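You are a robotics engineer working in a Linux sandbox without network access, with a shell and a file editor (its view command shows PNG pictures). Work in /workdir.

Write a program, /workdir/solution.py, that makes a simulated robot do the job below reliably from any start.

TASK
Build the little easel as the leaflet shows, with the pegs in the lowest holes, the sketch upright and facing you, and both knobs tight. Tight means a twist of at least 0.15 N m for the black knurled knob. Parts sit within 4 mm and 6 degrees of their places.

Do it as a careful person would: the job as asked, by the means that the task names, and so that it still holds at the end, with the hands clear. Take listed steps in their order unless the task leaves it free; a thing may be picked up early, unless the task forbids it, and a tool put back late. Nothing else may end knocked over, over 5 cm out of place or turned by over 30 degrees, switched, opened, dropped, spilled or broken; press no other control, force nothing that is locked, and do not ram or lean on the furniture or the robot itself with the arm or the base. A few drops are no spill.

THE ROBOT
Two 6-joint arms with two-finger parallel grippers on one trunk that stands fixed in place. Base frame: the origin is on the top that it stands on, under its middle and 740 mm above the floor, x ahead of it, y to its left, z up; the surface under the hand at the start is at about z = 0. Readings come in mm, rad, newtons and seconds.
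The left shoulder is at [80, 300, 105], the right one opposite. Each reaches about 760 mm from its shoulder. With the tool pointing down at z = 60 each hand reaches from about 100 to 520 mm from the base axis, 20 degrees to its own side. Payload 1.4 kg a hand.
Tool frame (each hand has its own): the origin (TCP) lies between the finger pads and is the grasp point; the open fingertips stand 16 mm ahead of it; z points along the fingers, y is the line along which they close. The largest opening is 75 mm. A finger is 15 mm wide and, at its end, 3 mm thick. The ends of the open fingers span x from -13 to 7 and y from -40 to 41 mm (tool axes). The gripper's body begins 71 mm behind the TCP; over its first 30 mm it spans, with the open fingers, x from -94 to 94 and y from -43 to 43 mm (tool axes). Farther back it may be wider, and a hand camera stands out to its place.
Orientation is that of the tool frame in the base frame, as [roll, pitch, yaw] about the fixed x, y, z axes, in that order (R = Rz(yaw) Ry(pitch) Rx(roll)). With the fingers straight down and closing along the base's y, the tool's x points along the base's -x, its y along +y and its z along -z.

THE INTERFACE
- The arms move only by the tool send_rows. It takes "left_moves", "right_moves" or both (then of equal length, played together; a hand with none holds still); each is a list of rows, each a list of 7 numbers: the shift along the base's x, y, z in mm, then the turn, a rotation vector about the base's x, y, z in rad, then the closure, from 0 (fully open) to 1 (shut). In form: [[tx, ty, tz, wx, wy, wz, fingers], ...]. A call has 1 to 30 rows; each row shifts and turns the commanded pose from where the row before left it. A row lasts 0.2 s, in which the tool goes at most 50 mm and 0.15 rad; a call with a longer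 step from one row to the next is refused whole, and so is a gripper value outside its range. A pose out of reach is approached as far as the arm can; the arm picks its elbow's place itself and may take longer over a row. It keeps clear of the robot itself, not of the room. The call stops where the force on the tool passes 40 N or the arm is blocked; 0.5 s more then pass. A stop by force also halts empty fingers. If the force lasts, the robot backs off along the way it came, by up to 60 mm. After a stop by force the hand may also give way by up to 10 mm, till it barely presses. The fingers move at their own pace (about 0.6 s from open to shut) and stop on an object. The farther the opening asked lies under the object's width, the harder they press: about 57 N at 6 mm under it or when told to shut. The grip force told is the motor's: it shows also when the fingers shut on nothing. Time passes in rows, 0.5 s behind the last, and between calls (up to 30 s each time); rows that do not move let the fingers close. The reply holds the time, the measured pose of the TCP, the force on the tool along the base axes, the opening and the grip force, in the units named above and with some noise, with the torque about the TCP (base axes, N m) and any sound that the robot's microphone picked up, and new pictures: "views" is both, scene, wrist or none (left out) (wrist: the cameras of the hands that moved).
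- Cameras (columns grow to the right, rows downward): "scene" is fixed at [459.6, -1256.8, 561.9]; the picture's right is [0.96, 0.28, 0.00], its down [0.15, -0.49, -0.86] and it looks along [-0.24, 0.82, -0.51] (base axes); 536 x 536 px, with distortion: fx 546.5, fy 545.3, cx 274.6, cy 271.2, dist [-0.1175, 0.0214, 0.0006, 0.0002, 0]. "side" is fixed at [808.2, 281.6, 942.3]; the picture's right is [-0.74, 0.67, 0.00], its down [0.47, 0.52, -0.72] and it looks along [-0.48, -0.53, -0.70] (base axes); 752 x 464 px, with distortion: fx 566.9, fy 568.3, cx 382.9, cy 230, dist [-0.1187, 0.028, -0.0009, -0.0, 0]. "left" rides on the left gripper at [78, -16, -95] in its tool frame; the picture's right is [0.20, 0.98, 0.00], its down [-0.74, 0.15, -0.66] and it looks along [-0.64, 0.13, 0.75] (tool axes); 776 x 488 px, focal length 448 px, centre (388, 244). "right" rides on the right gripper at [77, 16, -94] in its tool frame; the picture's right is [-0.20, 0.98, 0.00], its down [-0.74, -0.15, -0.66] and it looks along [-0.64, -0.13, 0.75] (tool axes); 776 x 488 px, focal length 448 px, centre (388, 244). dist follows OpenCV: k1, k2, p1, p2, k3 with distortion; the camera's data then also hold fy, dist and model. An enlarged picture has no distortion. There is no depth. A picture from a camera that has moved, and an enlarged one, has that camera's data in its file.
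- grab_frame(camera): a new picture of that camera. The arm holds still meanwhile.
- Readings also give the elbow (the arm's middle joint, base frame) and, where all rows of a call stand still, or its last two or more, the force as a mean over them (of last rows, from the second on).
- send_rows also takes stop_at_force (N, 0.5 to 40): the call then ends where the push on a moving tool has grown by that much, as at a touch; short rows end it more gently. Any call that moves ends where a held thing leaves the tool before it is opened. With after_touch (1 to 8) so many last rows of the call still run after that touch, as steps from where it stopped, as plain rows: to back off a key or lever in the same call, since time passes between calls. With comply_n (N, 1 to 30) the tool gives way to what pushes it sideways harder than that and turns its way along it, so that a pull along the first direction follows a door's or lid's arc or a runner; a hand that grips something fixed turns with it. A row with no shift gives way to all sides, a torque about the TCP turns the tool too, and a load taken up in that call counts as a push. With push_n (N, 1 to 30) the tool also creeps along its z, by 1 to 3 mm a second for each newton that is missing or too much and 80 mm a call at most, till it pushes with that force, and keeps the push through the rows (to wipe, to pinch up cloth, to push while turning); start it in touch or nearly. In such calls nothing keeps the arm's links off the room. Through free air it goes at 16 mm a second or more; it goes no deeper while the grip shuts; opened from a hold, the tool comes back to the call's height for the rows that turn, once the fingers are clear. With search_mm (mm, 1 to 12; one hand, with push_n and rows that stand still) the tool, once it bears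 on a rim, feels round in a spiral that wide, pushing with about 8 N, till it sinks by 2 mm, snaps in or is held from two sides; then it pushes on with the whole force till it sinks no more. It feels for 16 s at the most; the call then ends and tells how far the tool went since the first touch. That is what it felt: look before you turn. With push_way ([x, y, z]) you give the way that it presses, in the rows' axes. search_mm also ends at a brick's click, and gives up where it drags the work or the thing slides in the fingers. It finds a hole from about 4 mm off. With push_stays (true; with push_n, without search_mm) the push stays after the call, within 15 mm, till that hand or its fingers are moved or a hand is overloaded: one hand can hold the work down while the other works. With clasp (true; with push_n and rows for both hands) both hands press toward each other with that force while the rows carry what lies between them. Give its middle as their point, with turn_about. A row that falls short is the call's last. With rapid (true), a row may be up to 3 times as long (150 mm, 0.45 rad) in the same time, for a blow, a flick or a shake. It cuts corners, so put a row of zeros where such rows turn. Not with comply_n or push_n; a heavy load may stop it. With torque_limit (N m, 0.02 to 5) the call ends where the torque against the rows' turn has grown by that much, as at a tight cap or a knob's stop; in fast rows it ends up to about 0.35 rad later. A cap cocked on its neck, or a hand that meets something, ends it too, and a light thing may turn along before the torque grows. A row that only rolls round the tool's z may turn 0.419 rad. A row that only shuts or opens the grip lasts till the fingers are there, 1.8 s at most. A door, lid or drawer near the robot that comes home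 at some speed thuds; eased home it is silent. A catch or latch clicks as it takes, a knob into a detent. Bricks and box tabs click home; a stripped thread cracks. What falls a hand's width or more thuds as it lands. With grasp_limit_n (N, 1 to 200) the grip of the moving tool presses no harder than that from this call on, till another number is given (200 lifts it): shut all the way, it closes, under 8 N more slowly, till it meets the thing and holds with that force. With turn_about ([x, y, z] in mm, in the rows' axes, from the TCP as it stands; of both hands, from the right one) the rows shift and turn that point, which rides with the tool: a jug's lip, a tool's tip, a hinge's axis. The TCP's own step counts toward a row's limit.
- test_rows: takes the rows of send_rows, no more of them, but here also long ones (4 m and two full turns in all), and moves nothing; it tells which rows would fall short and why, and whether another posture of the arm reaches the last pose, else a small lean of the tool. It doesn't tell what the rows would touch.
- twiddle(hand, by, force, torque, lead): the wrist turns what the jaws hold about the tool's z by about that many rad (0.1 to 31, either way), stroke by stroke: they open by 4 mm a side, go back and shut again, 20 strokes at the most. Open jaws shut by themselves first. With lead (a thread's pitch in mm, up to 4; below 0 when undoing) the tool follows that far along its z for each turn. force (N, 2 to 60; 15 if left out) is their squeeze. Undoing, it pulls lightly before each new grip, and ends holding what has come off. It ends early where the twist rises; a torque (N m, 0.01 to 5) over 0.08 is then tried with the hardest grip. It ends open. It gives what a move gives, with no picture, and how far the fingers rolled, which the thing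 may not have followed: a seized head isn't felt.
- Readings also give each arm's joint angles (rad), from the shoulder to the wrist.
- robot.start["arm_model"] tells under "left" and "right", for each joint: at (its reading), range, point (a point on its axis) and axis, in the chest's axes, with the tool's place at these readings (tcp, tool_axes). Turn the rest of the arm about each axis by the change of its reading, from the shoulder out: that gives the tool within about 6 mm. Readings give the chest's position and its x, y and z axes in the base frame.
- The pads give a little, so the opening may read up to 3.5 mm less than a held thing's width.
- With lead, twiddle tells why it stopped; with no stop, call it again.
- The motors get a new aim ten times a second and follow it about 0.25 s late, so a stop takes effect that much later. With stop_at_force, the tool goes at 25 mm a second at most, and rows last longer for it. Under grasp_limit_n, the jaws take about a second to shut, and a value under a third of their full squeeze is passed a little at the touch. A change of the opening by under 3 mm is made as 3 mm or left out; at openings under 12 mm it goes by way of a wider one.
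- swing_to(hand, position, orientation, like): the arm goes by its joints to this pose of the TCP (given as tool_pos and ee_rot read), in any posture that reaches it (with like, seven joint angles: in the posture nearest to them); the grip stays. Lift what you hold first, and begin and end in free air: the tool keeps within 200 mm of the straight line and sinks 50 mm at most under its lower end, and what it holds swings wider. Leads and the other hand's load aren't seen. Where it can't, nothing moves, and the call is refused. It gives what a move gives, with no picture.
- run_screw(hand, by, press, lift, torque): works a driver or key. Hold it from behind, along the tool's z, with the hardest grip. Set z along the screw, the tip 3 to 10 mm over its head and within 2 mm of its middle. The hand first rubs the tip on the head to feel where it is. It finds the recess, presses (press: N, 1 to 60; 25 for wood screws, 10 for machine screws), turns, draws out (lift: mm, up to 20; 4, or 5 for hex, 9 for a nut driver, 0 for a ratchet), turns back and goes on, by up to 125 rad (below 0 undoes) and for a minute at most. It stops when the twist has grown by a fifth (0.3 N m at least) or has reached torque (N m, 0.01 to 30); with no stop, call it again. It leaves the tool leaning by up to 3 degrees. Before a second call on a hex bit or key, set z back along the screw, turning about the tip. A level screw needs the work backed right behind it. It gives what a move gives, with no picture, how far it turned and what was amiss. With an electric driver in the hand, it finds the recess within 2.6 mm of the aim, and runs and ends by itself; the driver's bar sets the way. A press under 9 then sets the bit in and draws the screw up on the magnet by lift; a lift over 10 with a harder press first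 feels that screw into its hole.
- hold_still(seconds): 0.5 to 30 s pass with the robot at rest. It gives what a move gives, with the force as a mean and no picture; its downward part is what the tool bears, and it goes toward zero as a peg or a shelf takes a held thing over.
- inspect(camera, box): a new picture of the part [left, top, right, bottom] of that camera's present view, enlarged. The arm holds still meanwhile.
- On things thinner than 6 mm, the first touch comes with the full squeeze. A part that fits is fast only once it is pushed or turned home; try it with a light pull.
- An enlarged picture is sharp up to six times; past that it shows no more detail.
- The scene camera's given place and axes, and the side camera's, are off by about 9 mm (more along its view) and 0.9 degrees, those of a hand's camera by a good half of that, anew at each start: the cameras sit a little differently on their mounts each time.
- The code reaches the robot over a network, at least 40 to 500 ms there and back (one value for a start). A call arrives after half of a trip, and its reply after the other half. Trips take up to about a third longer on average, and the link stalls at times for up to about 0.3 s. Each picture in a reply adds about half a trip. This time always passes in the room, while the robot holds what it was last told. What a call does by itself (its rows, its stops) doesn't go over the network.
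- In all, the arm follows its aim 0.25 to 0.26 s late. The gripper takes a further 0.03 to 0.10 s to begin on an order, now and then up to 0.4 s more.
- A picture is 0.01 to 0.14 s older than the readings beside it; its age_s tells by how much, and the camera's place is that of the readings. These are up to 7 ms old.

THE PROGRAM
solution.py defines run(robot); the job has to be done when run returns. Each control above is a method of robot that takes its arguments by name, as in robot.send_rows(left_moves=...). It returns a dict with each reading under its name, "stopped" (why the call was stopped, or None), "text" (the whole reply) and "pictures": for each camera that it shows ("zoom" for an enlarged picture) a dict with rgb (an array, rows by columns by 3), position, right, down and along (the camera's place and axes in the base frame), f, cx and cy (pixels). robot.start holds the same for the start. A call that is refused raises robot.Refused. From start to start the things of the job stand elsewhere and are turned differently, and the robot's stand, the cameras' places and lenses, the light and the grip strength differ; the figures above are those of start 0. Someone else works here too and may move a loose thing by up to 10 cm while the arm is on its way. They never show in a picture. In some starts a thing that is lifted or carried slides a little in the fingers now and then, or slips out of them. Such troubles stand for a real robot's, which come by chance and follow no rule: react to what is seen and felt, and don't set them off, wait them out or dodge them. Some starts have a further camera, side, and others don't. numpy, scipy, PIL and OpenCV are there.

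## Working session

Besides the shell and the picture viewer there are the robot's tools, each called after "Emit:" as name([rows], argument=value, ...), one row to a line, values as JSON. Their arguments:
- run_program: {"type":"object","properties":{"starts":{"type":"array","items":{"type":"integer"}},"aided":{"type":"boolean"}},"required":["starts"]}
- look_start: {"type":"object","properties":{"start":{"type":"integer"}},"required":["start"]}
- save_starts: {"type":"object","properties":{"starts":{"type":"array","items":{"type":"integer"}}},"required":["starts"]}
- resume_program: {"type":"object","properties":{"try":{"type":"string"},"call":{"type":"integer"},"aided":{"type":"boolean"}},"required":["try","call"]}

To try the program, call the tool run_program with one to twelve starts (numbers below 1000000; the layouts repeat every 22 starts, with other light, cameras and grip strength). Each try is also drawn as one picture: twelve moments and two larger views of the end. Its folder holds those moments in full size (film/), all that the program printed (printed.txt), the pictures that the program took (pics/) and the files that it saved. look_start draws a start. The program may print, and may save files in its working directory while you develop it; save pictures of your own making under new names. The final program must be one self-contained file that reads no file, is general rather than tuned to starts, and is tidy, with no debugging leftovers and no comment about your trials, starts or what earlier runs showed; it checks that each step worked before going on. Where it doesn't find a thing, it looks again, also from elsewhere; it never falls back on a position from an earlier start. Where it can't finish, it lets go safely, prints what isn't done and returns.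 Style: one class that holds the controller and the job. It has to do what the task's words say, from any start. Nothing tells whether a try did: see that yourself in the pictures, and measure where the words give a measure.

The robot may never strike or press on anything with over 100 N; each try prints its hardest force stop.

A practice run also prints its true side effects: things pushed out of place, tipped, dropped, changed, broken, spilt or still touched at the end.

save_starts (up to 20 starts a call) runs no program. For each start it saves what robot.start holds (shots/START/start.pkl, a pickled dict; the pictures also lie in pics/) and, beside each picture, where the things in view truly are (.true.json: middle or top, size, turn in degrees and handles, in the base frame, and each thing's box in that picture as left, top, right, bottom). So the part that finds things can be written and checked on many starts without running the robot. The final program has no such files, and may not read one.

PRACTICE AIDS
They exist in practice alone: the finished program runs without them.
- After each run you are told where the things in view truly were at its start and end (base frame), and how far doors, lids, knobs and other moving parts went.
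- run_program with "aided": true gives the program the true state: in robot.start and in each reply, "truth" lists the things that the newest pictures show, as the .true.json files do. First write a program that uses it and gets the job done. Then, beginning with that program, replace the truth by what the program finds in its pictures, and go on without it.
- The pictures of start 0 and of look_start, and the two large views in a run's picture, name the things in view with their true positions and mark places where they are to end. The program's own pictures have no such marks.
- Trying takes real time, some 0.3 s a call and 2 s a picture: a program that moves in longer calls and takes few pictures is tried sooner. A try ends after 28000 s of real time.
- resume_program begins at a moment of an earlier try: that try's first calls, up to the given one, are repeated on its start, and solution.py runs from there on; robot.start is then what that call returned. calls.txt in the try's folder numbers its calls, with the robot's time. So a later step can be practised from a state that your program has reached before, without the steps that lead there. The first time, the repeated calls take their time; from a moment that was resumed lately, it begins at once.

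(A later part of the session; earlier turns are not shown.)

```bash
cd /workdir; cat arm.py; cat things.py
```

```text
from geo import *

# ---------------------------------------------------------------- the right arm, which does the whole job

STAND = np.array([60.0, -300.0, 0.0])
LINKS = np.array([[0, 0, 0], [20, 0, 105], [0, 0, 264], [-60, 0, 245], [0, 0, 73.9], [0, 0, 0]])
AXES = [2, 1, 1, 1, 0, 2]
REACH = np.array([44, 0, 167.0])
LIMITS = np.array([[-2.0, -1.536, 0.45, -1.536, -1.536, -2.059], [2.0, 2.059, 3.054, 1.536, 1.536, 2.059]])
FLEX = np.radians([0, 0.04, 0.06, 0.55, 0.4, 0.4])
PLAY = np.radians([0.25, 0.22, 0.25, 0.3, 0.3, 0.35])
GIVE = 1 / np.array([350, 350, 350, 35, 35, 35])
MOUNT = twist([77.8, 16.1, -95.3, -0.5154, -0.6321, 1.6896])


def spin(axis, angles):
    """Turns about x, y or z (0, 1, 2) by an array of angles in rad."""
    T = np.tile(np.eye(4), np.shape(angles) + (1, 1))
    i, j = (axis + 1) % 3, (axis + 2) % 3
    T[..., i, i] = T[..., j, j] = np.cos(angles)
    T[..., j, i] = np.sin(angles)
    T[..., i, j] = -np.sin(angles)
    return T


def chain(q):
    """The frames of the six links and of the tool, for one or many sets of joint angles."""
    T, frames = frame(STAND), []
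    for i, (link, axis) in enumerate(zip(LINKS, AXES)):
        T = T @ frame(link) @ spin(axis, q[..., i])
        frames.append(T)
    return np.stack(frames + [T @ frame(REACH)], axis=-3)


def joints(T):
    """The joint angles for one or many poses of the tool; a pose out of reach gives a straight elbow."""
    wrist = T[..., :3, 3] - T[..., :3, :3] @ REACH - STAND
    pan = np.arctan2(wrist[..., 1], wrist[..., 0])
    R = spin(2, -pan) @ T
    pitch = np.arctan2(R[..., 0, 2], R[..., 2, 2]) % (2 * np.pi)
    out = np.hypot(wrist[..., 0], wrist[..., 1]) - LINKS[1, 0] - LINKS[4, 2] * np.sin(pitch)
    up = wrist[..., 2] - LINKS[1, 2] - LINKS[4, 2] * np.cos(pitch)
    upper, fore = np.linalg.norm(LINKS[2:4], axis=1)
    bend = np.arccos(np.clip((out ** 2 + up ** 2 - upper ** 2 - fore ** 2) / (2 * upper * fore), -1, 1))
    shoulder = np.arctan2(out, up) - np.arctan2(fore * np.sin(bend), upper + fore * np.cos(bend))
    elbow = bend - np.arctan2(LINKS[3, 0], LINKS[3, 2])
    return np.stack([pan, shoulder, elbow, pitch - shoulder - elbow, -np.arcsin(np.clip(R[..., 1, 2], -1, 1)),
                     np.arctan2(R[..., 1, 0], R[..., 1, 1])], axis=-1)


def burden(q):
    """The torque in N m that the arm's own weight puts on each joint, roughly."""
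    F = chain(q)
    at = F[:, :3, 3]
    masses = [((at[1] + at[2]) / 2, 1.2, 2), ((at[2] + at[3]) / 2, 0.9, 3), ((at[3] + at[4]) / 2, 0.45, 4),
              (apply(F[5], [0, 0, 36]), 0.35, 5), (apply(F[6], [-38, 0, -85]), 0.7, 6)]
    axes = F[np.arange(6), :3, AXES]
    return sum(np.where(np.arange(6) < count, (cross(place - at[:6], -Z) * axes).sum(1), 0) * kg * 0.00981
               for place, kg, count in masses)


def pressing(T, point, way, depth):
    """The aim that makes the soft arm, with its tool at T, push a point of the room straight along a way."""
    q = joints(T)
    F = chain(q)[:6]
    lever = cross(F[np.arange(6), :3, AXES], point - F[:, :3, 3]) @ way
    return chain(q + depth * GIVE * lever / (GIVE @ lever ** 2))[6]


def arm_pieces():
    """Convex pieces of the arm: the link that carries each, the way it goes as the fingers open, planes, points."""
    tip = np.r_[corners(-7, 4.5, 0, 3.3, 16, 16), corners(-31, 5, 0, 8, -11, -11)]
    root = np.r_[corners(-31, 5, 0, 8, -11, -11), corners(-62, 5, 1, 22, -45, -45), corners(-93, 5, 3, 22, -55, -71)]
    camera = apply(MOUNT, corners(-12, 12, -12, 12, -27, -1))
    stalk = np.r_[corners(-12, -12, -7, 7, -116, -101), apply(MOUNT, corners(-7, 7, -7, 7, -21, -7))]
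    pieces = [(6, 0, camera, 10), (6, 0, stalk, 11), (6, 0, corners(-94, 10, -43, 43, -101, -71), 14),
              (6, 0, corners(-77, -11, -33, 33, -200, -101), 22), (3, 0, corners(-76, 34, -36, 36, -36, 106), 24),
              (2, 0, corners(-85, -5, -32, 32, 0, 235), 30), (1, 0, corners(-38, 38, -42, 42, 0, 305), 38)]
    pieces += [(6, side, part * [1, side, 1], pitch) for part, pitch in ((tip, 6), (root, 11)) for side in (1, -1)]
    return [(link, side, hull(part), skin(np.unique(part, axis=0), pitch)) for link, side, part, pitch in pieces]


def finger_outline(width):
    """The outline of the two fingers as the hand's camera sees it, in the tool's frame."""
    edges = []
    for side in (1, -1):
        points = [[4.5, 0, 16], [-6.8, 0, 16], [-52.7, 2.6, -35], [4.5, 3.3, 16], [4.7, 8, -11.3], [5, 21.9, -45]]
        tip, heel, slope, outer, kink, root = (points + Y * width / 2) * [1, side, 1]
        edges += [(heel, slope, X, X, side * Y), (outer, kink, X, X, -side * Y), (kink, root, X, X, -side * Y),
                  (tip, outer, X, X, -Z)]
    return shape({"edges": edges})


ARM = arm_pieces()
ROBOT = [corners(-50, 50, -50, 50, 0, 900), corners(0, 500, 250, 350, 0, 450)]
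from collections import namedtuple
from arm import *

# ---------------------------------------------------------------- the kit
# Each part has its origin under its middle or between its holes, x to the easel's front and z up;
# a brace has it under its tall side, and a peg at its tip, with z toward its head.

POSTS = (-60, 60)


def bar(x0, x1, half, height, hole):
    holes = [opening(hole(y), 2, z, facing) for y in POSTS for z, facing in ((height, 1), (0, -1))]
    return shape(box(x0, x1, -half, half, 0, height), *holes)


def front(body):
    return body | {"edges": [edge for edge in body["edges"] if max(edge[2][0], edge[3][0]) > 0.5]}


def square(half):
    return lambda y: rectangle(-half, half, y - half, y + half)


SHAPES = {
    "plinth": shape(box(-70, 83, -100, 100, 2, 28), opening(rectangle(37.8, 74, -76, 76), 2, 28, 1, 0),
                    *[opening(square(9.2)(y), 2, 28, 1, skip=(3,)) for y in POSTS],
                    *[opening(rectangle(-60.5, -9.2, y - 4.3, y + 4.3), 2, 28, 1, skip=(1,)) for y in POSTS]),
    "trough": shape(prism([(-17, -72), (-14, -75), (14, -75), (17, -72), (17, 72), (14, 75), (-14, 75), (-17, 72)],
                          2, 0, 16)),
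    "upright": shape(box(-9, 9, -9, 9, 0, 210), rod(0, 0, 3, 210, 231.5, (False, False)), rod(0, 0, 2.2, 231.5, 234, (False, True)),
                     *[opening(circle(0, z, 4.15, 8), 0, 9 * f, f) for z in (65.5, 110.5, 155.5) for f in (1, -1)]),
    "brace": shape(prism([(0, 0), (0, 46), (-14, 46), (-50, 14), (-50, 0)], 1, -4, 4)),
    "peg": shape(rod(0, 0, 2.55, 0, 1.7, (True, False)), rod(0, 0, 4, 1.7, 30.9, (False, False)),
                 rod(0, 0, 9, 30.9, 53.5, (True, False)), rod(0, 0, 7.45, 53.5, 55, (False, True))),
    "ledge": shape(bar(-16, 35, 95, 24, square(9.6)), opening(rectangle(15.5, 22.5, -66, 66), 2, 24, 1)),
    "sketch": shape(box(-3, 3, -65, 65, 0, 100)),
    "clamp": bar(-16, 32, 85, 20, square(10)),
    "rail": bar(-13, 13, 85, 14, lambda y: circle(0, y, 4.2, 8)),
    "knob": shape(rod(0, 0, 14.8, 4.1, 16), rod(0, 0, 6.8, 0, 4.1, (True, False)), opening(circle(0, 0, 3.1, 8), 2, 16, 1)),
    "holder": shape(box(-15, 95, -85, 85, 0, 20)),
    "leaflet": shape(front(prism([(96.5, 0), (-55, 265), (-96.5, 0)], 1, -210, 210))),
}
WIRES = {name: wire(model) for name, model in SHAPES.items()}
STOWED = {"sketch": shift(0, 0, 6), "brace 1": shift(85, -65, 8), "brace 2": shift(85, -20, 8),
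          "peg 1": shift(65, 22, 3), "peg 2": shift(65, 66, 3)}
LYING = shift(117, 0, 9) @ turn(Y, -90)
PARTS = ["holder", "plinth", "leaflet", "ledge", "clamp", "rail", "upright 1", "upright 2", "trough", "knob 1", "knob 2",
         *STOWED]
# Warmth and lightness, each from and to, counted from the table's.
TINTS = dict.fromkeys(SHAPES, (0.55, 3, -0.35, 3)) | {
    "clamp": (0.5, 3, -3, 0.25), "peg": (0.5, 3, -3, 3), "trough": (0.1, 0.55, -0.35, 3), "knob": (0.1, 0.6, -3, -0.05),
    "holder": (0.22, 0.75, -0.3, 3), "leaflet": (0.2, 3, -0.2, 3), "table": (-3, 0.17, -3, 3)}
TABLE = (-420, 320)  # from the wall to the front edge, along the holder's x


def kind(name):
    return name.split()[0]


FILLED = shape(SHAPES["holder"], *[placed(SHAPES[kind(name)], T) for name, T in STOWED.items()])


def room_doubt(name, T, mm, degrees):
    """The covariance of a part's pose T, from deviations along the room's axes and about the part's middle."""
    A = adjoint(inv(T) @ frame(apply(T, WIRES[kind(name)]).mean(0))) * spread(mm, degrees)
    return A @ A.T


def grasp(point, down, across, lean):
    """The tool's pose on a part. A lean above 0 lifts the camera, one below 0 lowers it."""
    z = rot(np.radians(lean) * across) @ down
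    return frame(point, np.c_[cross(across, z), across, z])


def tipped(point, down, across, lean):
    """A grasp that has the fingertips' deepest corner level with this point, and their middle over it."""
    return grasp(point - down * 5.7 * abs(np.sin(np.radians(lean))), down, across, lean) @ shift(1, 0, -16)


def alike(name):
    """The turns that do not change a part's shape."""
    count = {"trough": 2, "upright": 2, "rail": 2, "peg": 24, "knob": 24}.get(kind(name), 1)
    return np.array([turn(Z, 360 * i / count) for i in range(count)])


WAYS = (1, -1)
WIDTHS = {"plinth": 35.7, "trough": 34, "upright": 18, "brace": 8, "peg": 18, "ledge": 51, "sketch": 6, "clamp": 48,
          "rail": 26, "knob": 30}
# Grasps as (cost, the tool's pose on the part).
GRASPS = {
    "trough": [(abs(y) / 30 + abs(lean) / 30, tipped((0, y, 9), -Z, X, lean)) for y in (0, -20, 20) for lean in (0, -10, 10, -20)],
    "upright": [((z - 50) / 40 + abs(lean + 30) / 25, tipped(z * Z + 5.5 * down, down, cross(down, Z), lean))
                for z in (50, 65, 80, 100) for down in (X, Y) for lean in (-36, -30, -24, -16, -8, 0)],
    "brace": [(abs(x + 17) / 10 + abs(z - 16) / 10, tipped((x, 0, z), -Z, way * Y, lean))
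              for x in (-13, -17, -21) for z in (16, 20) for way in WAYS for lean in range(-56, 30, 4)],
    "peg": [(abs(lean) / 60, tipped((0, lean / 14, 36), -Z, X, lean))
            for lean in (-45, -40, -35, -25, -15, 0, 15, 25, 35, 40, 45)],
    "sketch": [(abs(y) / 60 + abs(lean) / 90, tipped((0, y, 74), -Z, way * X, lean))
               for y in range(-45, 46, 15) for way in WAYS for lean in range(-50, 31, 10)],
    "knob": [(abs(lean + 39) / 10, tipped((0, lean / 14, 5), -Z, X, lean)) for lean in (-39, -33, -27)],
}
for name, x, z in (("ledge", 9.5, 5), ("clamp", 8, 4), ("rail", 0, 3)):
    GRASPS[name] = [(abs(y) / 25 + abs(lean) / 40, tipped((x, y, z), -Z, way * X, lean))
                    for y in (0, -10, 10, -20, 20) for way in WAYS for lean in range(-45, 15, 5)]
GRASPS["ledge"] += [(y / 20 - 3, tipped((9.5, way * y, z), -Z, way * X, lean))
                    for y in (76, 80, 84) for z in (3, 6) for way in WAYS for lean in (-44, -47, -50)]
TWISTS = [tipped((0, lean / 14, 5), -Z, X, lean) for lean in (-36, -42, -48)]
# Grasps by which the growing easel is slid over the table: the width held, the spare opening, the grasps.
HANDLES = {
    "plinth": (35.7, 4.5, [(abs(lean + 10) / 20, tipped((-28, side * 82.2, 21), -Z, way * Y, lean))
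                           for side in WAYS for way in WAYS for lean in (0, -10, -20)]),
    "upright": (18, 14, [(z / 40 + abs(lean - 25) / 25, tipped(z * Z + 8 * down, down, cross(Z, down), lean))
                         for z in (75, 85, 100) for down in (Y, -Y) for lean in (12, 20, 28, 34)]),
}
# Pushes that swivel the finished easel clockwise: the point, the way, and the point about which it then turns.
SHOVES = [((83, -82, 14), -X, (6, 88, 0)), ((66, 100, 14), -Y, (-114, 0, 0)),
          ((-70, 82, 14), X, (6, -88, 0)), ((-54, -100, 14), Y, (126, 0, 0))]
SEATS = {"trough": shift(55.7, 0, 23), "ledge": shift(z=78), "sketch": shift(19, 0, 87), "clamp": shift(z=178),
         "rail": shift(z=214)}
for number, y in enumerate(POSTS, 1):
    SEATS |= {f"upright {number}": shift(0, y, 4), f"brace {number}": shift(-9.5, y, 16),
              f"peg {number}": shift(-21, y, 69.5) @ turn(Y, 90), f"knob {number}": shift(0, y, 235)}
HOSTS = {name: f"upright {name[-1]}" if kind(name) in ("peg", "knob") else "plinth" for name in SEATS} | {"sketch": "ledge"}
BARS = {"ledge": (12, 0.4), "clamp": (10, 0.7), "rail": (7, 0.8)}  # their holes' middle height and play
# How far, in mm and degrees, a touch may shift a part in its seat.
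LOOSENESS = {"upright": (0.7, 2), "ledge": ([3, 3, 4], 2), "clamp": ([7, 7, 4], 2), "rail": ([8, 8, 2], 2),
             "sketch": ([0.7, 2, 3], [1, 4, 1]), "knob": ([0.5, 0.5, 2], 1)}
THREAD = 6.5  # how far a knob goes down from where it first rests on its stud, by 1 mm a turn
ORDER = ["trough", "upright 1", "upright 2", "brace 1", "brace 2", "peg 1", "peg 2", "ledge", "sketch", "clamp", "rail",
         "knob 1", "knob 2"]

# A part goes in with one corner ahead, slides till that corner bears, and then is set straight.
# entry: its height over the seat at the first touch; clear: how much higher it has to come in;
# corner: the leading one; tilt: about x and y; dip: how far the corner then sinks; slide: from where to where;
# stroke: how far it is pushed between two looks; rise: how much later a second hole meets its post;
# sides: the signs of x that may lead.
Lead = namedtuple("Lead", "entry clear corner tilt dip slide stroke rise sides", defaults=(0, WAYS))
LEADS = {"trough": Lead(5, 0, (17, 75), (1.2, 6), 3, (-2, 2), 10),
         "upright": Lead(24, 0, (9, 9), (4, 4), 1.3, (-1.8, 2), 20, 0, (1,)),
         "brace": Lead(12, 0, (0, 4), (8, 1.5), 1.2, (-2.2, 1.5), 12, 0, (1,)),
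         "peg": Lead(30, 0, (2, 2), (3, 3), 0.8, (-1, 1.2), 9),
         "ledge": Lead(136, 24, (9, 69), (4, 4), 1.3, (1.8, -6), 45, 8.4),
         "sketch": Lead(15, 0, (3, 65), (1.5, 8), 0.9, (-1.8, 1.8), 10, 0, (1,)),
         "clamp": Lead(36, 24, (9, 69), (4, 4), 1.3, (1.5, -6), 20, 8.4),
         "rail": Lead(24, 0, (2, 62), (2.5, 5), 0.5, (1, -5), 20, 5.2),
         "knob": Lead(3, 0, (2, 2), (0, 0), 1, (-1.5, 1.5), 6)}


def lead_in(name, sides):
    """How a part finds its way in: poses seen from its seat, each with how far it is pressed on, and at which point."""
    lead = LEADS[kind(name)]
    (start, end), steps = lead.slide, []
    corner = np.r_[np.multiply(sides, lead.corner), 0]
    for level, point in ((0, corner), (lead.rise, corner * [1, -1, 1]))[:1 + (lead.rise > 0)]:
        touch = -level - lead.dip
        steps += [(start, 4 - level, 1, 0, point), (start, touch, 1, 0, point), (start, touch, 1, 2, point),
                  (end, touch, 1, 2.5, point), (end, touch - 1.5, 1, 2, point)]
    deep = min(lead.entry, lead.rise + min(8, lead.stroke / 2))
    steps += [(end / 2, 1 - deep, 0, 1.5, point), (0, -deep, 0, 1.5 * (deep == lead.entry), point)]
    tilt = np.radians([-sides[1] * lead.tilt[0], sides[0] * lead.tilt[1], 0])
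    return [(shift(*np.multiply(sides, aside), lead.entry + height) @ about(corner, frame(R=rot(share * tilt))), depth, point)
            for aside, height, share, depth, point in steps]
```

```bash
cd /workdir; cat core.py
```

```text
from things import *


class Setback(Exception):
    """A step did not go as it should."""


class Core:
    def __init__(self, robot):
        self.robot = robot
        self.random = np.random.default_rng(1)
        self.closure = 0.0
        self.note(robot.start)
        self.aim = self.reading
        names = PARTS + ["scene", "side", "right", "zero", "flex", "play"]
        self.slot = {name: slice(6 * i, 6 * i + 6) for i, name in enumerate(names)}
        self.cover = np.zeros((6 * len(names),) * 2)
        self.parent, self.local = {"hand": None}, {}
        pictures = robot.start["pictures"]
        self.mount = inv(self.reading) @ camera_pose(pictures["right"])
        self.believe("zero", None, np.zeros(6), np.radians([1.5] * 3 + [2.2] * 3))
        self.believe("flex", None, FLEX.copy(), np.radians([0.01, 0.06, 0.08, 0.25, 0.25, 0.3]))
        self.believe("play", None, np.zeros(6), PLAY)
        self.believe("right", "hand", self.mount, spread(5, 0.6))
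        self.lens = {name: {key: value for key, value in picture.items() if key != "rgb"} | {"size": picture["rgb"].shape}
                     for name, picture in pictures.items()}
        self.fixed = [name for name in ("scene", "side") if name in pictures]
        for name in self.fixed:
            self.believe(name, None, camera_pose(pictures[name]), spread([8, 8, 14], 0.9))
        self.walls = list(ROBOT)

    # ------------------------------------------------------------ what is where
    # One Kalman filter holds the arm's errors, the cameras' places and every part's pose on its parent.

    def note(self, reply):
        self.reading = frame(reply["right_tool_pos"], Rotation.from_euler("xyz", reply["right_ee_rot"]).as_matrix())
        self.width = max(reply["right_gripper_width"], 0.0)
        return reply

    def believe(self, name, parent, value, doubt):
        """Starts an estimate afresh, with deviations or a covariance for its doubt."""
        slot = self.slot[name]
        self.parent[name], self.local[name] = parent, value
        self.cover[slot, :] = self.cover[:, slot] = 0
        self.cover[slot, slot] = np.diag(doubt ** 2) if doubt.ndim == 1 else doubt

    def lay(self, name, T, mm, degrees):
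        """Starts afresh the estimate of a thing that lies on the table."""
        self.believe(name, None, T, room_doubt(name, T, [mm, mm, 0.3], [0.1, 0.1, degrees]))

    def loosen(self, name, share=1.0):
        """Adds to a thing's doubt a share of how it may have moved unnoticed: slipped, been pushed or settled."""
        parent, T = self.parent[name], self.local[name]
        if parent == "hand":
            A = adjoint(inv(T)) * spread([4, 0.3, 4], [0.8, 6, 0.8])
            doubt = A @ A.T
        elif parent is None:
            doubt = room_doubt(name, T, [10, 10, 0.2], [0.1, 0.1, 5])
        else:
            doubt = np.diag(spread(*LOOSENESS.get(kind(name), ([0.7, 0.7, 3], 1.5))) ** 2)
        self.cover[self.slot[name], self.slot[name]] += share ** 2 * doubt

    def bend(self, q):
        """By how much the joints truly stand beyond their readings."""
        return self.local["zero"] + self.local["play"] + self.local["flex"] * burden(q)

    def angles(self):
        q = joints(self.reading)
        return q + self.bend(q)

    def track(self, name):
        """A thing's pose in the room, and how it changes with the filter's state."""
        T, J = np.eye(4), np.zeros((6, len(self.cover)))
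        if name is None:
            return T, J
        if name == "hand":
            q = self.angles()
            F = chain(q)
            near = inv(F[6]) @ F[:6]
            axes = near[np.arange(6), :3, AXES]
            J[:, self.slot["zero"]] = J[:, self.slot["play"]] = np.c_[cross(near[:, :3, 3], axes), axes].T
            J[:, self.slot["flex"]] = J[:, self.slot["zero"]] * burden(q)
            return F[6], J
        T, J = self.track(self.parent[name])
        J = adjoint(inv(self.local[name])) @ J
        J[:, self.slot[name]] += np.eye(6)
        return T @ self.local[name], J

    def pose(self, name):
        return self.track(name)[0]

    def relation(self, base, name):
        (A, JA), (B, JB) = self.track(base), self.track(name)
        T = inv(A) @ B
        return T, JB - adjoint(inv(T)) @ JA

    def attach(self, name, parent, alike=np.eye(4)):
        """From now on the thing rides with this parent; alike turns its axes in a way that its shape does not show."""
        A = np.eye(len(self.cover))
        T, J = self.relation(parent, name)
        self.parent[name], self.local[name], A[self.slot[name]] = parent, T @ alike, adjoint(inv(alike)) @ J
        self.cover = A @ self.cover @ A.T

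    def absorb(self, base, name, pose, info, pull=np.zeros(6)):
        """Takes in a measured pose of one thing seen from another."""
        applied = np.zeros(len(self.cover))
        for _ in range(3):
            T, H = self.relation(base, name)
            gain = self.cover @ H.T @ np.linalg.inv(np.eye(6) + info @ H @ self.cover @ H.T)
            step = gain @ (info @ (untwist(inv(T) @ pose) + H @ applied) + pull) - applied
            applied += step
            for key, value in self.local.items():
                change = step[self.slot[key]]
                self.local[key] = value + change if value.ndim == 1 else value @ twist(change)
        self.cover = self.cover - gain @ info @ H @ self.cover
        self.cover = (self.cover + self.cover.T) / 2

    def shake(self, before):
        """After a move, the joints' small play no longer is what it was."""
        turned = np.degrees(np.abs(joints(before) - joints(self.reading)))
        keep = np.exp(-np.minimum(turned, 0.5) / 3 - turned / 20)
        slot = self.slot["play"]
        self.local["play"] = keep * self.local["play"]
        self.cover[slot, :] *= keep[:, None]
        self.cover[:, slot] *= keep
        self.cover[slot, slot] += np.diag((1 - keep ** 2) * PLAY ** 2)

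    def known(self):
        return [name for name in PARTS if name in self.local]

    def rides(self, name, carrier):
        return name is not None and (name == carrier or self.rides(self.parent[name], carrier))

    def load(self, carrier="hand"):
        return [name for name in self.known() if self.rides(name, carrier)]

    def outline(self, name):
        return apply(self.pose(name), WIRES[kind(name)])

    # ------------------------------------------------------------ seeing

    def screens(self, camera, name):
        """The solids that may hide a thing from a camera, in the camera's frame."""
        F, eye = chain(self.angles()), inv(self.pose(camera))
        bodies = [(SHAPES[kind(n)]["solids"], self.pose(n)) for n in self.known() if n != name]
        bodies += [([planes], F[link] @ shift(y=side * self.width / 2)) for link, side, planes, _ in ARM[2 * (camera == "right"):]]
        return [planes for solids, T in bodies for planes in moved(solids, eye @ T)]

    def picture(self, camera, points=None):
        """A view from that camera, enlarged round these points of the room where that shows more."""
        lens = self.lens[camera]
        size = np.array(lens["size"][1::-1], float)
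        zoom = 1.0
        if points is not None:
            seen = apply(inv(self.pose(camera)), points)
            ray = (seen[:, :2] / np.maximum(seen[:, 2:], 1)).clip(-1, 1)
            ray *= 1 + (lens["dist"][0] if lens.get("dist") is not None else 0) * (ray ** 2).sum(1, keepdims=True)
            uv = (ray * lens["f"] + [lens["cx"], lens["cy"]]).clip(0, size)
            zoom = min(6.0, (size / (np.ptp(uv, axis=0) + 0.05 * lens["f"])).min(), seen[:, 2].mean() / lens["f"] / 0.2)
        if zoom < 1.3:
            picture = self.robot.grab_frame(camera=camera)["pictures"][camera]
        else:
            half = size / zoom / 2
            middle = np.clip((uv.min(0) + uv.max(0)) / 2, half, size - half)
            window = [int(round(value)) for value in np.r_[middle - half, middle + half]]
            picture = self.robot.inspect(camera=camera, box=window)["pictures"]["zoom"]
        view = make_view(picture) | {"camera": camera}
        if camera == "right":
            self.reading = view["pose"] @ inv(self.mount)
        return view

    def match(self, view, name, model=None, hint=0):
        """Fits a thing to a view from where it is believed to be; the hint is what a glance has told beyond that."""
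        T, H = self.relation(view["camera"], name)
        cover = np.linalg.inv(np.linalg.inv(1.5 * H @ self.cover @ H.T + np.diag(spread(0.2, 0.06) ** 2)) + hint)
        return fit(view, model or SHAPES[kind(name)], T, cover, [] if name == "hand" else self.screens(view["camera"], name))

    def accept(self, view, name, found):
        flaws, ray = np.diag(spread(0.15, 0.1) ** 2), inv(found["pose"])[:3, 3]
        flaws[:3, :3] += np.outer(ray, ray) * (0.2 / np.ptp(WIRES.get(kind(name), 100 * np.eye(3)), axis=0).max()) ** 2
        soften = np.linalg.inv(np.eye(6) + found["info"] @ flaws)
        self.absorb(view["camera"], name, found["pose"], soften @ found["info"], soften @ found["pull"])

    def study(self, view, names):
        """Refines the named things from a view. Gives for each True (seen), False (missed) or None (hidden)."""
        verdict = {}
        for name in names:
            found, cover = self.match(view, name), self.cover.copy()
            if found["pieces"] >= 10 and name != "holder" and (found["share"] < 0.8 or found["odds"] > 4):
                self.loosen(name)
                wider = self.match(view, name)
                if wider["pieces"] >= 14 and wider["share"] > max(0.7, found["share"] + (-0.02 if found["odds"] > 4 else 0.12)):
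                    found = wider
                    self.log("   wider", name)
                else:
                    self.cover = cover
            self.trace(view, name, found)
            verdict[name] = None if found["pieces"] < 10 else bool(found["share"] > 0.55 and found["odds"] < 5.5)
            if verdict[name]:
                self.accept(view, name, found)
        return verdict

    def look(self, names, camera="right", points=None):
        return self.study(self.picture(camera, points), names)

    def hidden(self, view, name):
        """The pixels that the arm and the other known things cover."""
        F, eye = chain(self.angles()), inv(self.pose(view["camera"]))
        clouds = [apply(eye, self.outline(other)) for other in self.known() if other != name]
        clouds += [apply(eye @ F[link], points + Y * side * self.width / 2)
                   for link, side, _, points in ARM[2 * (view["camera"] == "right"):]]
        mask = np.zeros(view["rgb"].shape[:2], np.uint8)
        for points in clouds:
            if (points[:, 2] > 10).sum() > 2:
                cv2.fillConvexPoly(mask, cv2.convexHull(pixels(view, points[points[:, 2] > 10]).astype(np.int32)), 1)
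        return mask > 0

    def glance(self, view, name, rest):
        """The likeliest poses of a thing that rests on the table in this way, going by colour alone."""
        eye, hidden = inv(self.pose(view["camera"])), self.hidden(view, name)
        points = apply(rest, wire(SHAPES[kind(name)]["body"]))
        middle, cell = np.r_[(points.min(0) + points.max(0))[:2] / 2, 0], 4.0 if np.ptp(points) < 300 else 8.0
        table = np.moveaxis(np.mgrid[-200:820:cell, -1000:350:cell, 0:1], 0, 3)[:, :, 0]
        holder = self.local.get("holder", shift(300))
        ahead, top = apply(inv(holder), table)[..., 0], min(points[:, 2].max(), 20)
        tint = np.dstack([tints(view["rgb"]), ~hidden]).astype(np.float32)
        high, low = (cv2.remap(tint, pixels(view, apply(eye, table + height * Z)).astype(np.float32), None, cv2.INTER_LINEAR)
                     for height in (top, 0))
        inside = likeness(high[..., :2], TINTS[kind(name)]) * high[..., 2]
        around = np.maximum(*(likeness(level[..., :2], TINTS["table"]) * level[..., 2] for level in (high, low)))
        near = cv2.blur(inside, (3, 3) if np.ptp(points, axis=0)[:2].min() < 40 else (11, 11))
        places = np.argwhere((near > 0.1) & (ahead > TABLE[0]) & (ahead < TABLE[1]))
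        if not len(places):
            return
        score, headings = footprints(inside, around, places, (points - middle)[:, :2], heading(holder) + np.arange(-90, 90, 6), cell)
        places = table[tuple(places.T)]
        for _ in range(3):
            at = score.argmax()
            T = flat(*places[at, :2], headings[at]) @ frame(-middle)
            uv = pixels(view, apply(eye @ T, points))
            shown = (~hidden[tuple(uv[in_picture(view, uv)].astype(int).T[::-1])]).sum() / len(uv)
            self.log("   glance", name, places[at, :2], headings[at], score[at].round(2), round(shown, 2))
            fits = min(score[at] / max(shown, 0.3) + 0.4 * (name == "leaflet"), 1)
            if fits > 0.62 and shown > (0.4 if name == "leaflet" else 0.6):
                yield T @ rest, inv(rest) @ about(middle, turn(Z, 180)) @ rest, fits
            score[np.linalg.norm(places - places[at], axis=1) < 35] = 0

    def find(self, view, name):
        """Seeks a thing anywhere on the table in a view: by its colour, by its plain body, and then its way round."""
        before = self.cover.copy(), dict(self.local), dict(self.parent)
        model = FILLED if name == "holder" else SHAPES[kind(name)]
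        for T, flip, score in list(self.glance(view, name, LYING if kind(name) == "upright" else np.eye(4))):
            self.lay(name, T, 80, 30)
            found = self.match(view, name, model["body"], np.linalg.inv(room_doubt(name, T, [5, 5, 30], [20, 20, 3])))
            self.log("   body", name, round(found["share"], 2), found["pieces"])
            if found["share"] > 0.6:
                self.accept(view, name, found)
                shares = []
                for _ in range(2):
                    self.attach(name, None, flip)
                    shares.append(self.match(view, name, model)["share"])
                self.log("   ways", np.round(shares, 2))
                if max(shares) > max(0.68, 1.55 - score) and (np.ptp(shares) > 0.08 or kind(name) in ("trough", "rail", "knob")):
                    self.attach(name, None, flip if shares[0] > shares[1] else np.eye(4))
                    return self.study(view, [name])[name]
            self.cover, self.local, self.parent = before[0].copy(), dict(before[1]), dict(before[2])
        return False

    def see_fingers(self, view):
        found = self.match(view, "hand", finger_outline(self.width))
        if found["share"] > 0.7:
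            self.accept(view, "hand", found)

    # ------------------------------------------------------------ keeping clear

    def obstacles(self, skip=(), placed=None):
        """What the arm must keep clear of: (solids, lowest corner, highest corner) in the room's frame."""
        poses = {name: self.pose(name) for name in self.known() if not self.rides(name, "hand")} | (placed or {})
        bodies = [(moved(SHAPES[kind(name)]["solids"], T), apply(T, WIRES[kind(name)]))
                  for name, T in poses.items() if name not in skip]
        bodies += [([hull(points)], points) for points in self.walls]
        return [(solids, points.min(0), points.max(0)) for solids, points in bodies]

    def slack(self, q):
        """How far in degrees the joints, and their readings, are from the nearest limit."""
        zero = self.local["zero"]
        return np.degrees(np.minimum(q - LIMITS[0] - zero.clip(0), LIMITS[1] - q + zero.clip(None, 0)).min(-1))

    def clearance(self, q, obstacles, width, carried=np.zeros((0, 3)), far=40.0):
        """For each set of joint angles, how near the arm and what it carries come to anything, in mm."""
        F = chain(np.atleast_2d(q))
        clouds = [(link, points + Y * side * width / 2) for link, side, _, points in ARM] + [(6, carried)]
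        cloud = np.concatenate([points @ F[:, link, :3, :3].transpose(0, 2, 1) + F[:, link, None, :3, 3]
                                for link, points in clouds], axis=1)
        room = np.minimum(cloud[..., 2], far)
        x, y, z = np.ascontiguousarray(cloud.reshape(-1, 3).T)
        for solids, low, high in obstacles:
            near = np.flatnonzero(np.abs(y - (low[1] + high[1]) / 2) < (high[1] - low[1]) / 2 + far)
            for values, i in ((z, 2), (x, 0)):
                near = near[np.abs(values[near] - (low[i] + high[i]) / 2) < (high[i] - low[i]) / 2 + far]
            for planes in solids if len(near) else ():
                distance = (planes[:, :3] @ cloud.reshape(-1, 3)[near].T - planes[:, 3:]).max(0)
                room.flat[near] = np.minimum(room.flat[near], distance)
        return room.min(1)

    def strain(self, poses, obstacles=None, width=0.0, cost=0.0):
        """A cost for each row of tool poses, which grows near joint limits and obstacles; inf where one is impossible."""
        q = joints(poses)
        free = self.slack(q).min(-1)
        cost = cost + np.where(free > 2.5, 0.12 * np.clip(14 - free, 0, None), np.inf)
        if obstacles is not None:
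            room = np.full(len(cost), 12.0)
            for angles, opening in zip(q.transpose(1, 0, 2), np.broadcast_to(width, q.shape[1])):
                index = np.flatnonzero(np.isfinite(cost) & (room > 1.5))
                for part in np.array_split(index, len(index) // 60 + 1) if len(index) else ():
                    room[part] = np.minimum(room[part], self.clearance(angles[part], obstacles, opening, far=12.0))
            cost = cost + np.where(room > 1.5, 5 / room.clip(1), np.inf)
        return cost

    def carried(self):
        return np.concatenate([np.zeros((0, 3))] + [apply(self.relation("hand", name)[0], WIRES[kind(name)])
                                                    for name in self.load()])

    def route(self, goal, margin):
        """Joint angles that lead to the goal's and keep clear of everything."""
        obstacles, carried = self.obstacles(), self.carried()
        width = max(self.width, 75 * (1 - self.closure))
        ends = np.array([self.angles(), goal])
        room = self.clearance(ends, obstacles, width, carried)
        lever = np.array([420, 400, 330, 230, 180, 110])

        def spare(q):
            away = np.linalg.norm((q[:, None] - ends) * lever, axis=2)
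            needed = np.minimum(margin, (np.minimum(room - 1.5, 0.75 * room) + 0.12 * away).min(1))
            return self.clearance(q, obstacles, width, carried) - needed

        def extend(a, b):
            """How far toward b the way from a is free."""
            q = np.linspace(a, b, int(np.linalg.norm((b - a) * lever) / 16) + 2)
            for first in range(1, len(q), 12):
                blocked = np.flatnonzero(spare(q[first:first + 12]) < 0)
                if len(blocked):
                    return q[max(first + blocked[0] - 2, 0)]
            return b

        T = chain(ends)[:, 6]
        targets = [joints(shift(z=up) @ T[end] @ shift(z=-back)) for up, back in ((40, 0), (0, 45), (70, 45)) for end in (0, 1)]
        trees, path = [[[ends[0]]], [[ends[1]]]], list(ends) if (extend(*ends) == goal).all() else None
        for attempt in range(0 if path else 500):
            lift = self.random.normal(size=6) * [0.5, 0.7, 0.7, 1, 0.7, 1] - [0, 0.7, 0.7, 0.7, 0, 0]
            target = ends[0] + self.random.uniform() * (goal - ends[0]) + min(0.2 + attempt / 100, 0.8) * lift
            target = np.clip(targets[attempt] if attempt < len(targets) else target, LIMITS[0] + 0.1, LIMITS[1] - 0.1)
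            for tree in (trees[attempt % 2], trees[1 - attempt % 2]):
                branch = min(tree, key=lambda branch: np.linalg.norm((branch[-1] - target) * lever))
                target = extend(branch[-1], target)
                tree.append(branch + [target])
            if (trees[0][-1][-1] == trees[1][-1][-1]).all():
                path = trees[0][-1] + trees[1][-1][-2::-1]
                break
        if not path:
            raise Setback("the arm finds no free way")
        for attempt in range(30 if len(path) > 2 else 0):
            length = np.r_[0, np.linalg.norm(np.diff(path, axis=0) * lever, axis=1).cumsum()]
            places = length[np.sort(self.random.choice(len(path), 2, False))] if attempt % 3 else np.sort(self.random.uniform(0, length[-1], 2))
            a, b = np.array([np.interp(places, length, column) for column in np.transpose(path)]).T
            if np.linalg.norm((b - a) * lever) < np.ptp(places) - 8 and (extend(a, b) == b).all():
                path = [q for q, at in zip(path, length) if at < places[0]] + [a, b] + [q for q, at in zip(path, length) if at > places[1]]
        return path

    def viewpoint(self, points, distance=220.0, toward=Z, scatter=0.45, skip=()):
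        """A pose of the tool from which its camera sees these points well, from about that direction."""
        count, middle = 2500, (points.min(0) + points.max(0)) / 2
        back = unit(toward) + scatter * self.random.normal(size=(count, 3))
        back /= np.linalg.norm(back, axis=1)[:, None]
        right = cross(self.random.normal(size=(count, 3)), back)
        right /= np.linalg.norm(right, axis=1)[:, None]
        C = np.tile(np.eye(4), (count, 1, 1))
        stretch = self.random.uniform(0.85, 1.5, count)
        C[:, :3] = np.stack([right, cross(right, back), -back, middle + back * distance * stretch[:, None]], axis=2)
        C = C @ turn(X, -9)
        q = joints(C @ inv(self.local["right"]))
        cost = (np.abs(q - self.angles()) @ [1.5, 1, 1, 0.7, 0.7, 0.5] * 0.12 + 2.5 * (1 - back @ unit(toward))
                + 0.8 * np.abs(np.log(stretch)) + np.where(self.slack(q) > 6, 0, np.inf))
        best = np.argsort(cost)[:60]
        best = best[np.isfinite(cost[best])]
        if len(best):
            best = best[self.clearance(q[best], self.obstacles(), self.width, self.carried()) > 35][:20]
        if not len(best):
            raise Setback("the hand finds no place to look from")
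        screens = [planes for solids, _, _ in self.obstacles(skip) for planes in solids]
        hidden = [behind(points[::len(points) // 60 + 1], C[i, :3, 3], screens, 1.0).mean() for i in best]
        return chain(q[best[np.argmin(cost[best] + 2 * np.array(hidden))]])[6]

    # ------------------------------------------------------------ moving
    # self.aim is what the tool's pose would read if nothing held the arm back.

    def as_read(self, T):
        """What the tool's pose reads when it truly is this one."""
        q = joints(T)
        return chain(q - self.bend(q))[6]

    def send(self, poses, pace, rest=2, **options):
        """Moves the aim through these poses, by no more than the pace in mm a row."""
        rows, before = [], self.reading
        for pose in poses:
            step = np.r_[pose[:3, 3] - self.aim[:3, 3], rotvec(pose @ inv(self.aim))]
            count = int(max(np.linalg.norm(step[:3]) / pace, np.linalg.norm(step[3:]) / min(0.14, pace / 150))) + 1
            rows += [[*map(float, step / count), self.closure]] * count
            self.aim = pose
        rows += [[0.0] * 6 + [self.closure]] * rest
        for first in range(0, len(rows), 30):
            reply = self.note(self.robot.send_rows(right_moves=rows[first:first + 30], **options))
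            if reply["stopped"]:
                self.aim = self.reading
                break
        self.shake(before)
        return reply

    def travel(self, T, margin=22.0):
        """Goes to a pose by a free way."""
        nodes = self.route(joints(T), margin)
        q = np.concatenate([np.linspace(a, b, 10) for a, b in zip(nodes, nodes[1:])])
        F = chain(q)[:, 6]
        length = np.r_[0, np.cumsum([max(np.multiply(gap(A, B), (1, 6))) for A, B in zip(F, F[1:])])]
        share = np.linspace(0, 1, int(length[-1] / (26 if self.load() else 36)) + 3)[1:]
        places = length[-1] * (share - np.sin(2 * np.pi * share) / 14)
        poses = [self.as_read(T) for T in chain(np.array([np.interp(places, length, column) for column in q.T]).T)[:, 6]]
        self.aim = self.reading
        stopped = self.send(poses, 48)["stopped"]
        if stopped:
            raise Setback(f"the arm was stopped on its way: {stopped}")

    def follow(self, poses, pace=15.0, **options):
        """Aims through these poses, whatever the tool may touch."""
        return self.send([self.as_read(T) for T in poses], pace, **options)

    def go(self, T, pace=15.0):
        """Goes straight to a pose from where the tool hangs free."""
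        self.aim = self.reading
        self.follow([T], pace)

    def settle(self, T, within, tries=2, point=(0, 0, 0)):
        """Corrects till a point of the tool is where it would be in this pose."""
        for _ in range(tries):
            now = self.pose("hand")
            if np.linalg.norm(apply(now, point) - apply(T, point)) < within and gap(now, T)[1] < within:
                break
            self.go(between(now, T, 0.75))
        self.aim = self.reading

    def relax(self):
        """Takes the aim back to where the tool is held, so that it does not spring away when it lets go."""
        if gap(self.aim, self.reading)[0] > 1.5:
            self.send([self.reading], 8, rest=0)

    def spread_to(self, width):
        """Sets the opening in mm that the fingers take during the next move."""
        self.closure = float(np.clip(1 - width / 75, 0, 1))

    def grip(self, width, force=200):
        """Opens or shuts to a width in mm, with no more than a force in N."""
        self.spread_to(width)
        self.send([], 1, rest=1, grasp_limit_n=force)
        return self.width
```

```bash
cd /workdir; sed -n 1,260p job.py
```

```text
from itertools import product
from core import *

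RESTING = spread([2.0, 2.0, 0.3], [0.1, 0.1, 2.0])


class Job(Core):
    # ------------------------------------------------------------ planning

    def mounted(self, name):
        return self.parent.get(name) == "plinth"

    def seat(self, name):
        """Where a part belongs, going by the parts that carry it."""
        number = name.split()[-1]
        if kind(name) in ("peg", "knob", "sketch"):
            carrier = "ledge" if name == "sketch" else f"upright {number}"
            return self.pose(carrier) @ inv(SEATS[carrier]) @ SEATS[name]
        if name in ("ledge", "clamp", "rail"):
            level = np.clip(self.pose(name)[2, 3], SEATS[name][2, 3], 225)
            a, b = (apply(self.local[f"upright {i}"], level * Z) for i in (1, 2))
            return self.pose("plinth") @ flat(*(a + b)[:2] / 2, np.degrees(np.arctan2(a[0] - b[0], b[1] - a[1]))) @ SEATS[name]
        return self.pose("plinth") @ SEATS[name]

    def options(self, name):
        """A part's grasps in all its alike turns, with their costs."""
        cost, G = map(np.array, zip(*GRASPS[kind(name)]))
        return np.repeat(cost[:, None], len(alike(name)), axis=1), alike(name) @ G[:, None]

    def pick_strain(self, name, T, G, cost, obstacles):
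        """The cost of each grasp for taking a part from this pose, or for putting it there."""
        tool, width = (T @ G).reshape(-1, 4, 4), WIDTHS[kind(name)] + 14
        cost = cost.ravel() + np.where((tool[:, 2, 2] < -0.3) & (np.abs(tool[:, 2, 1]) < 0.3), 0, np.inf)
        poses = np.stack([tool, tool @ shift(z=-45), shift(z=40) @ tool], axis=1)
        if obstacles is not None:
            screens = [planes for solids, _, _ in obstacles for planes in solids]
            top = apply(T, WIRES[kind(name)]).mean(0) + 12 * Z
            cost += sum(4 * behind((poses[:, i] @ MOUNT)[:, :3, 3], top, screens, -8) for i in (0, 1))
        return self.strain(poses, obstacles, width, cost).reshape(G.shape[:-2])

    def seat_strain(self, name, G, cost, plinth):
        """The cost of each grasp for bringing a part to its seat, with the plinth at this pose."""
        placed = {"plinth": plinth} | {other: plinth @ SEATS[other] for other in ORDER[:ORDER.index(name)]}
        seat, lead, width = plinth @ SEATS[name], LEADS[kind(name)], WIDTHS[kind(name)]
        tool = G.reshape(-1, 4, 4)
        poses = np.stack([seat @ tool, seat @ shift(z=lead.entry + lead.clear + 14) @ tool, seat @ tool @ shift(z=-30)], axis=1)
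        return self.strain(poses, self.obstacles([name], placed), width + 8, cost.ravel()).reshape(cost.shape)

    def floor_room(self, name, poses):
        """For each pose of a part, how near it comes to other things on the table, or to the table's edge."""
        others = [self.outline(other) for other in self.known() if not self.rides(other, name)]
        points = np.concatenate(others + [skin(corners(-50, 50, -100, 100, 0, 5) + STAND, 15)])
        local = np.einsum("nji,nmj->nmi", poses[:, :3, :3], points[points[:, 2] < 32] - poses[:, None, :3, 3])
        low, high = WIRES[kind(name)].min(0), WIRES[kind(name)].max(0)
        room = (np.abs(local - (low + high) / 2) - (high - low) / 2).max(2).min(1)
        forward = (inv(self.pose("holder")) @ poses)[:, 0] @ np.c_[corners(*np.c_[low, high].ravel()), np.ones(8)].T
        beyond = forward.max(1) - 320
        return np.minimum(room, np.maximum(30 - beyond / 2, -beyond) if name == "plinth" else 10 - beyond)

    def plan(self, name):
        """How to take a part: the grasp, and its alike turn for the seat or else a spot where to take it anew."""
        T, (cost, G) = self.pose(name), self.options(name)
        obstacles = self.obstacles([name])
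        picks = self.pick_strain(name, T, G, cost, obstacles)
        seats = self.seat_strain(name, G, 0 * cost, self.pose("plinth"))
        way = np.abs(joints(T @ G)[:, :, None] - joints(self.pose("plinth") @ SEATS[name] @ G)[:, None]).sum(-1)
        total = picks[:, :, None] + seats[:, None] + 0.15 * way
        if np.isfinite(total.min()):
            i, a, b = np.unravel_index(total.argmin(), total.shape)
            return G[i, a], G[i, a] @ inv(G[i, b]), None
        first, second = ([i for i in np.argsort(c, axis=None)[:24] if np.isfinite(c.flat[i])] for c in (picks, seats + cost))
        if not first or not second:
            raise Setback(f"no grasp on the {name} suits")
        first, second = ((G.reshape(-1, 4, 4)[index], c.flat[index]) for index, c in ((first, picks), (second, seats + cost)))
        if kind(name) == "brace":
            first = first[0], first[1] + 3 * (first[0][:, :3, 1] @ second[0][0, :3, 1] < 0)
        lying = shift(-T[0, 3], -T[1, 3], -self.outline(name)[:, 2].min()) @ T
        spots = np.array([flat(*STAND[:2], pan) @ flat(reach, 0, yaw) @ lying
                          for reach in range(220, 441, 30) for pan in range(-70, 61, 8) for yaw in range(0, 360, 15)])
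        spots = spots[(inv(self.pose("holder")) @ spots)[:, 0, 3] > 0]
        room = self.floor_room(name, spots)
        spots, rough = spots[room > 25], 40 / room[room > 25]
        rough += (np.linalg.norm(spots[:, :2, 3] - T[:2, 3], axis=1) + np.linalg.norm(spots[:, :2, 3] - self.pose("plinth")[:2, 3], axis=1)) / 400
        base = rough + sum(self.pick_strain(name, spots[:, None] @ g, np.eye(4)[None, None].repeat(len(spots), 0).repeat(len(g), 1),
                                            np.tile(c, (len(spots), 1)), None).min(1) for g, c in (first, second))
        best = np.inf, None, None
        for i in np.argsort(base)[:25]:
            if base[i] < best[0] - 1:
                down, up = (self.pick_strain(name, spots[i], g, c, obstacles) for g, c in (first, second))
                best = min(best, (rough[i] + down.min() + up.min(), first[0][down.argmin()], spots[i]), key=lambda item: item[0])
        if best[1] is None:
            raise Setback(f"there is no spot to take the {name} anew")
        return best[1], np.eye(4), best[2]

    # ------------------------------------------------------------ taking and leaving

    def company(self, name, T=None):
        """A part, after the big things near it that help to place it in a picture."""
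        at = (self.pose(name) if T is None else T)[:3, 3]
        near = [other for other in ("plinth", "holder", "upright 1", "upright 2", "ledge", "sketch", "clamp", "rail")
                if other != name and np.linalg.norm(self.outline(other) - at, axis=1).min() < 130]
        return near + [name]

    def reach(self, name, G, width, spare=14):
        """Brings the open fingers round a part."""
        goal = self.pose(name) @ G
        if gap(self.pose("hand"), goal)[0] < 45 and self.pose("hand")[:3, 1] @ goal[:3, 1] > 0.98:
            self.aim = self.reading
            self.follow([between(self.pose("hand"), goal, share) for share in np.linspace(0.1, 1, 10)])
            self.look(self.company(name))
        else:
            self.withdraw()
            self.spread_to(width + spare)
            self.travel(shift(z=15) @ goal @ shift(z=-45))
            if self.look(self.company(name))[name] is False:
                raise Setback(f"the {name} is not where it was")
            self.go(self.pose(name) @ G @ shift(z=-22))
            self.look(self.company(name))
            if spare < 10:
                self.settle(self.pose(name) @ G @ shift(z=-12), 0.9, 4)
            self.go(self.pose(name) @ G, 8)
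        self.settle(self.pose(name) @ G, 1.3)

    def shut(self, name, width):
        if not -4.5 < self.grip(0, 25 if width == WIDTHS["trough"] else 200) - width < 2:
            raise Setback(f"the fingers missed the {name}")

    def take(self, name, G, turned):
        """Takes a part, which then lies between the pads, and lifts it."""
        self.reach(name, G, WIDTHS[kind(name)])
        self.shut(name, WIDTHS[kind(name)])
        self.attach(name, "hand")
        A = adjoint(G) * spread([0.5, 2, 0.5], [1.5, 1, 1.5])
        self.cover[self.slot[name], self.slot[name]] += A @ A.T
        A = adjoint(inv(G))
        self.absorb("hand", name, inv(G), A.T @ np.diag(spread([30, 0.3, 30], [0.5, 30, 0.5]) ** -2) @ A)
        self.attach(name, "hand", turned)
        self.go(shift(z=40) @ self.pose("hand"), 10)

    def holding(self, name, T):
        """The tool's pose that has the held part at this pose."""
        return T @ inv(self.local[name])

    def check_hold(self, name, slip):
        """Allows for a slip of the held part."""
        if self.width < WIDTHS[kind(name)] - 4.5:
            raise Setback(f"the {name} has slipped out")
        self.loosen(name, slip)

    def let_go(self, name):
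        self.relax()
        self.grip(WIDTHS[kind(name)] + 10)

    def withdraw(self):
        """Draws the open fingers back if they are near anything."""
        if self.clearance(self.angles(), self.obstacles(), self.width)[0] < 9:
            self.go(self.pose("hand") @ shift(z=-35))

    def put_down(self, name, spot):
        self.travel(self.holding(name, shift(z=25) @ spot))
        self.check_hold(name, 0.25)
        self.look(self.company(name))
        self.go(self.holding(name, shift(z=3) @ spot))
        self.settle(self.holding(name, shift(z=3) @ spot), 1.5, 1)
        self.follow([self.holding(name, shift(z=-2) @ spot)], 3)
        T = self.pose(name)
        self.let_go(name)
        self.believe(name, None, shift(*(T - spot)[:2, 3]) @ spot, RESTING)
        self.look(self.company(name))

    def fetch(self, name):
        """Gets a part into the hand so that it can be brought to its seat."""
        for _ in range(3):
            G, turned, spot = self.plan(name)
            self.take(name, G, turned)
            if spot is None:
                return
            self.put_down(name, spot)
        raise Setback(f"the {name} cannot be taken as its seat needs")

    # ------------------------------------------------------------ fitting

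    def off_seat(self, name):
        d = untwist(inv(self.seat(name)) @ self.pose(name))
        return np.r_[d[:3], np.degrees(d[3:])]

    def look_at_seat(self, name, all_round=False, slip=0.05):
        """Looks at the held part and at where it goes, with the hand's camera or with all."""
        top = self.seat(name) @ shift(z=np.clip(self.off_seat(name)[2], 0, LEADS[kind(name)].entry))
        points = np.r_[apply(top, corners(-30, 30, -30, 30, -50, 30)), self.outline(name)]
        self.check_hold(name, slip)
        names = self.company(name, top)
        self.look(names)
        for camera in self.fixed if all_round else ():
            self.look(names, camera, points)

    def hover(self, name, pose):
        """Brings the held part to a pose, seen from its seat, by what the cameras show."""
        tip = self.local[name][:3, 3]
        self.go(self.holding(name, self.seat(name) @ pose), 10)
        for number in range(3):
            self.settle(self.holding(name, self.seat(name) @ pose), 1.0, 2, tip)
            self.look_at_seat(name, number == 0)
            miss = (inv(self.seat(name)) @ self.pose(name) - pose)[:3, 3]
            self.log("hover", name, miss)
            if np.linalg.norm(miss * [1, 1, 0.6]) < 1.5:
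                break
        self.settle(self.holding(name, self.seat(name) @ pose), 1.0, 1, tip)

    def lead(self, name, way, pace):
        """Moves the held part along a way like that of lead_in, and allows for what its touch may have shifted."""
        seat = self.seat(name)
        self.follow([pressing(self.holding(name, seat @ pose), apply(seat @ pose, point), -seat[:3, 2], depth)
                     for pose, depth, point in way], pace)
        self.jolt()

    def jolt(self):
        """Allows for what a touch may have shifted on the easel."""
        self.loosen("plinth", 0.15)
        for other in self.load("plinth"):
            self.loosen(other, 0.1 if kind(other) in ("trough", "brace", "plinth") else 0.4)

    def push_home(self, name):
        """Pushes a part that has found its way in down to its seat, wiggling it where it sticks."""
        before, stalls = np.inf, 0
        for _ in range(12):
            now = inv(self.seat(name)) @ self.pose(name)
            left = now[2, 3]
            stalls += left > before - 2
            if left < 1.2 + 0.4 * stalls or stalls > 3:
                break
            before, goal = left, frame(now[:3, 3] * max(1 - LEADS[kind(name)].stroke / left, 0))
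            wiggle, way = 0.7 * stalls + (kind(name) == "peg"), []
            for share in np.arange(1, 13) / 12:
                aside = wiggle * (share < 1) * np.array([np.cos(4 * np.pi * share), np.sin(4 * np.pi * share)])
                pose = frame(between(now, goal, share)[:3, 3], between(now, goal, min(3 * share, 1))[:3, :3])
                way.append((shift(*aside) @ pose, 2 * (stalls > 0 or pose[2, 3] < 0.5), np.zeros(3)))
            self.relax()
            self.lead(name, way, 6)
            self.look_at_seat(name, kind(name) == "ledge", 0.15)
            self.log("pushed", name, self.off_seat(name))

    def insert(self, name):
        """Leads the held part into its seat."""
        lead = LEADS[kind(name)]
        ways = [lead_in(name, (x, y)) for x in lead.sides for y in WAYS]
        tools = self.seat(name) @ np.array([[way[0][0], way[-3][0]] for way in ways]) @ inv(self.local[name])
        cost = self.strain(tools, self.obstacles(), self.width)
        if lead.rise:
            cost += [20 * (way[0][2] @ inv(self.local[name])[:3, 2] < 0) for way in ways]
        ways = [ways[i] for i in np.argsort(cost) if cost[i] <= cost.min() + 10]
        self.log("ways", cost)
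        above = self.seat(name) @ shift(z=lead.clear + 14) @ ways[0][0][0]
        self.travel(self.holding(name, above))
        self.look_at_seat(name, True, 0.25)
        if lead.clear:
            self.settle(self.holding(name, self.seat(name) @ shift(z=lead.clear + 8) @ ways[0][0][0]), 2, 2, self.local[name][:3, 3])
        for attempt in range(8):
            aside = shift(*self.random.normal(size=2) * min(attempt / 3, 1))
            way = [(aside @ pose, depth, point) for pose, depth, point in ways[attempt % len(ways)]]
```

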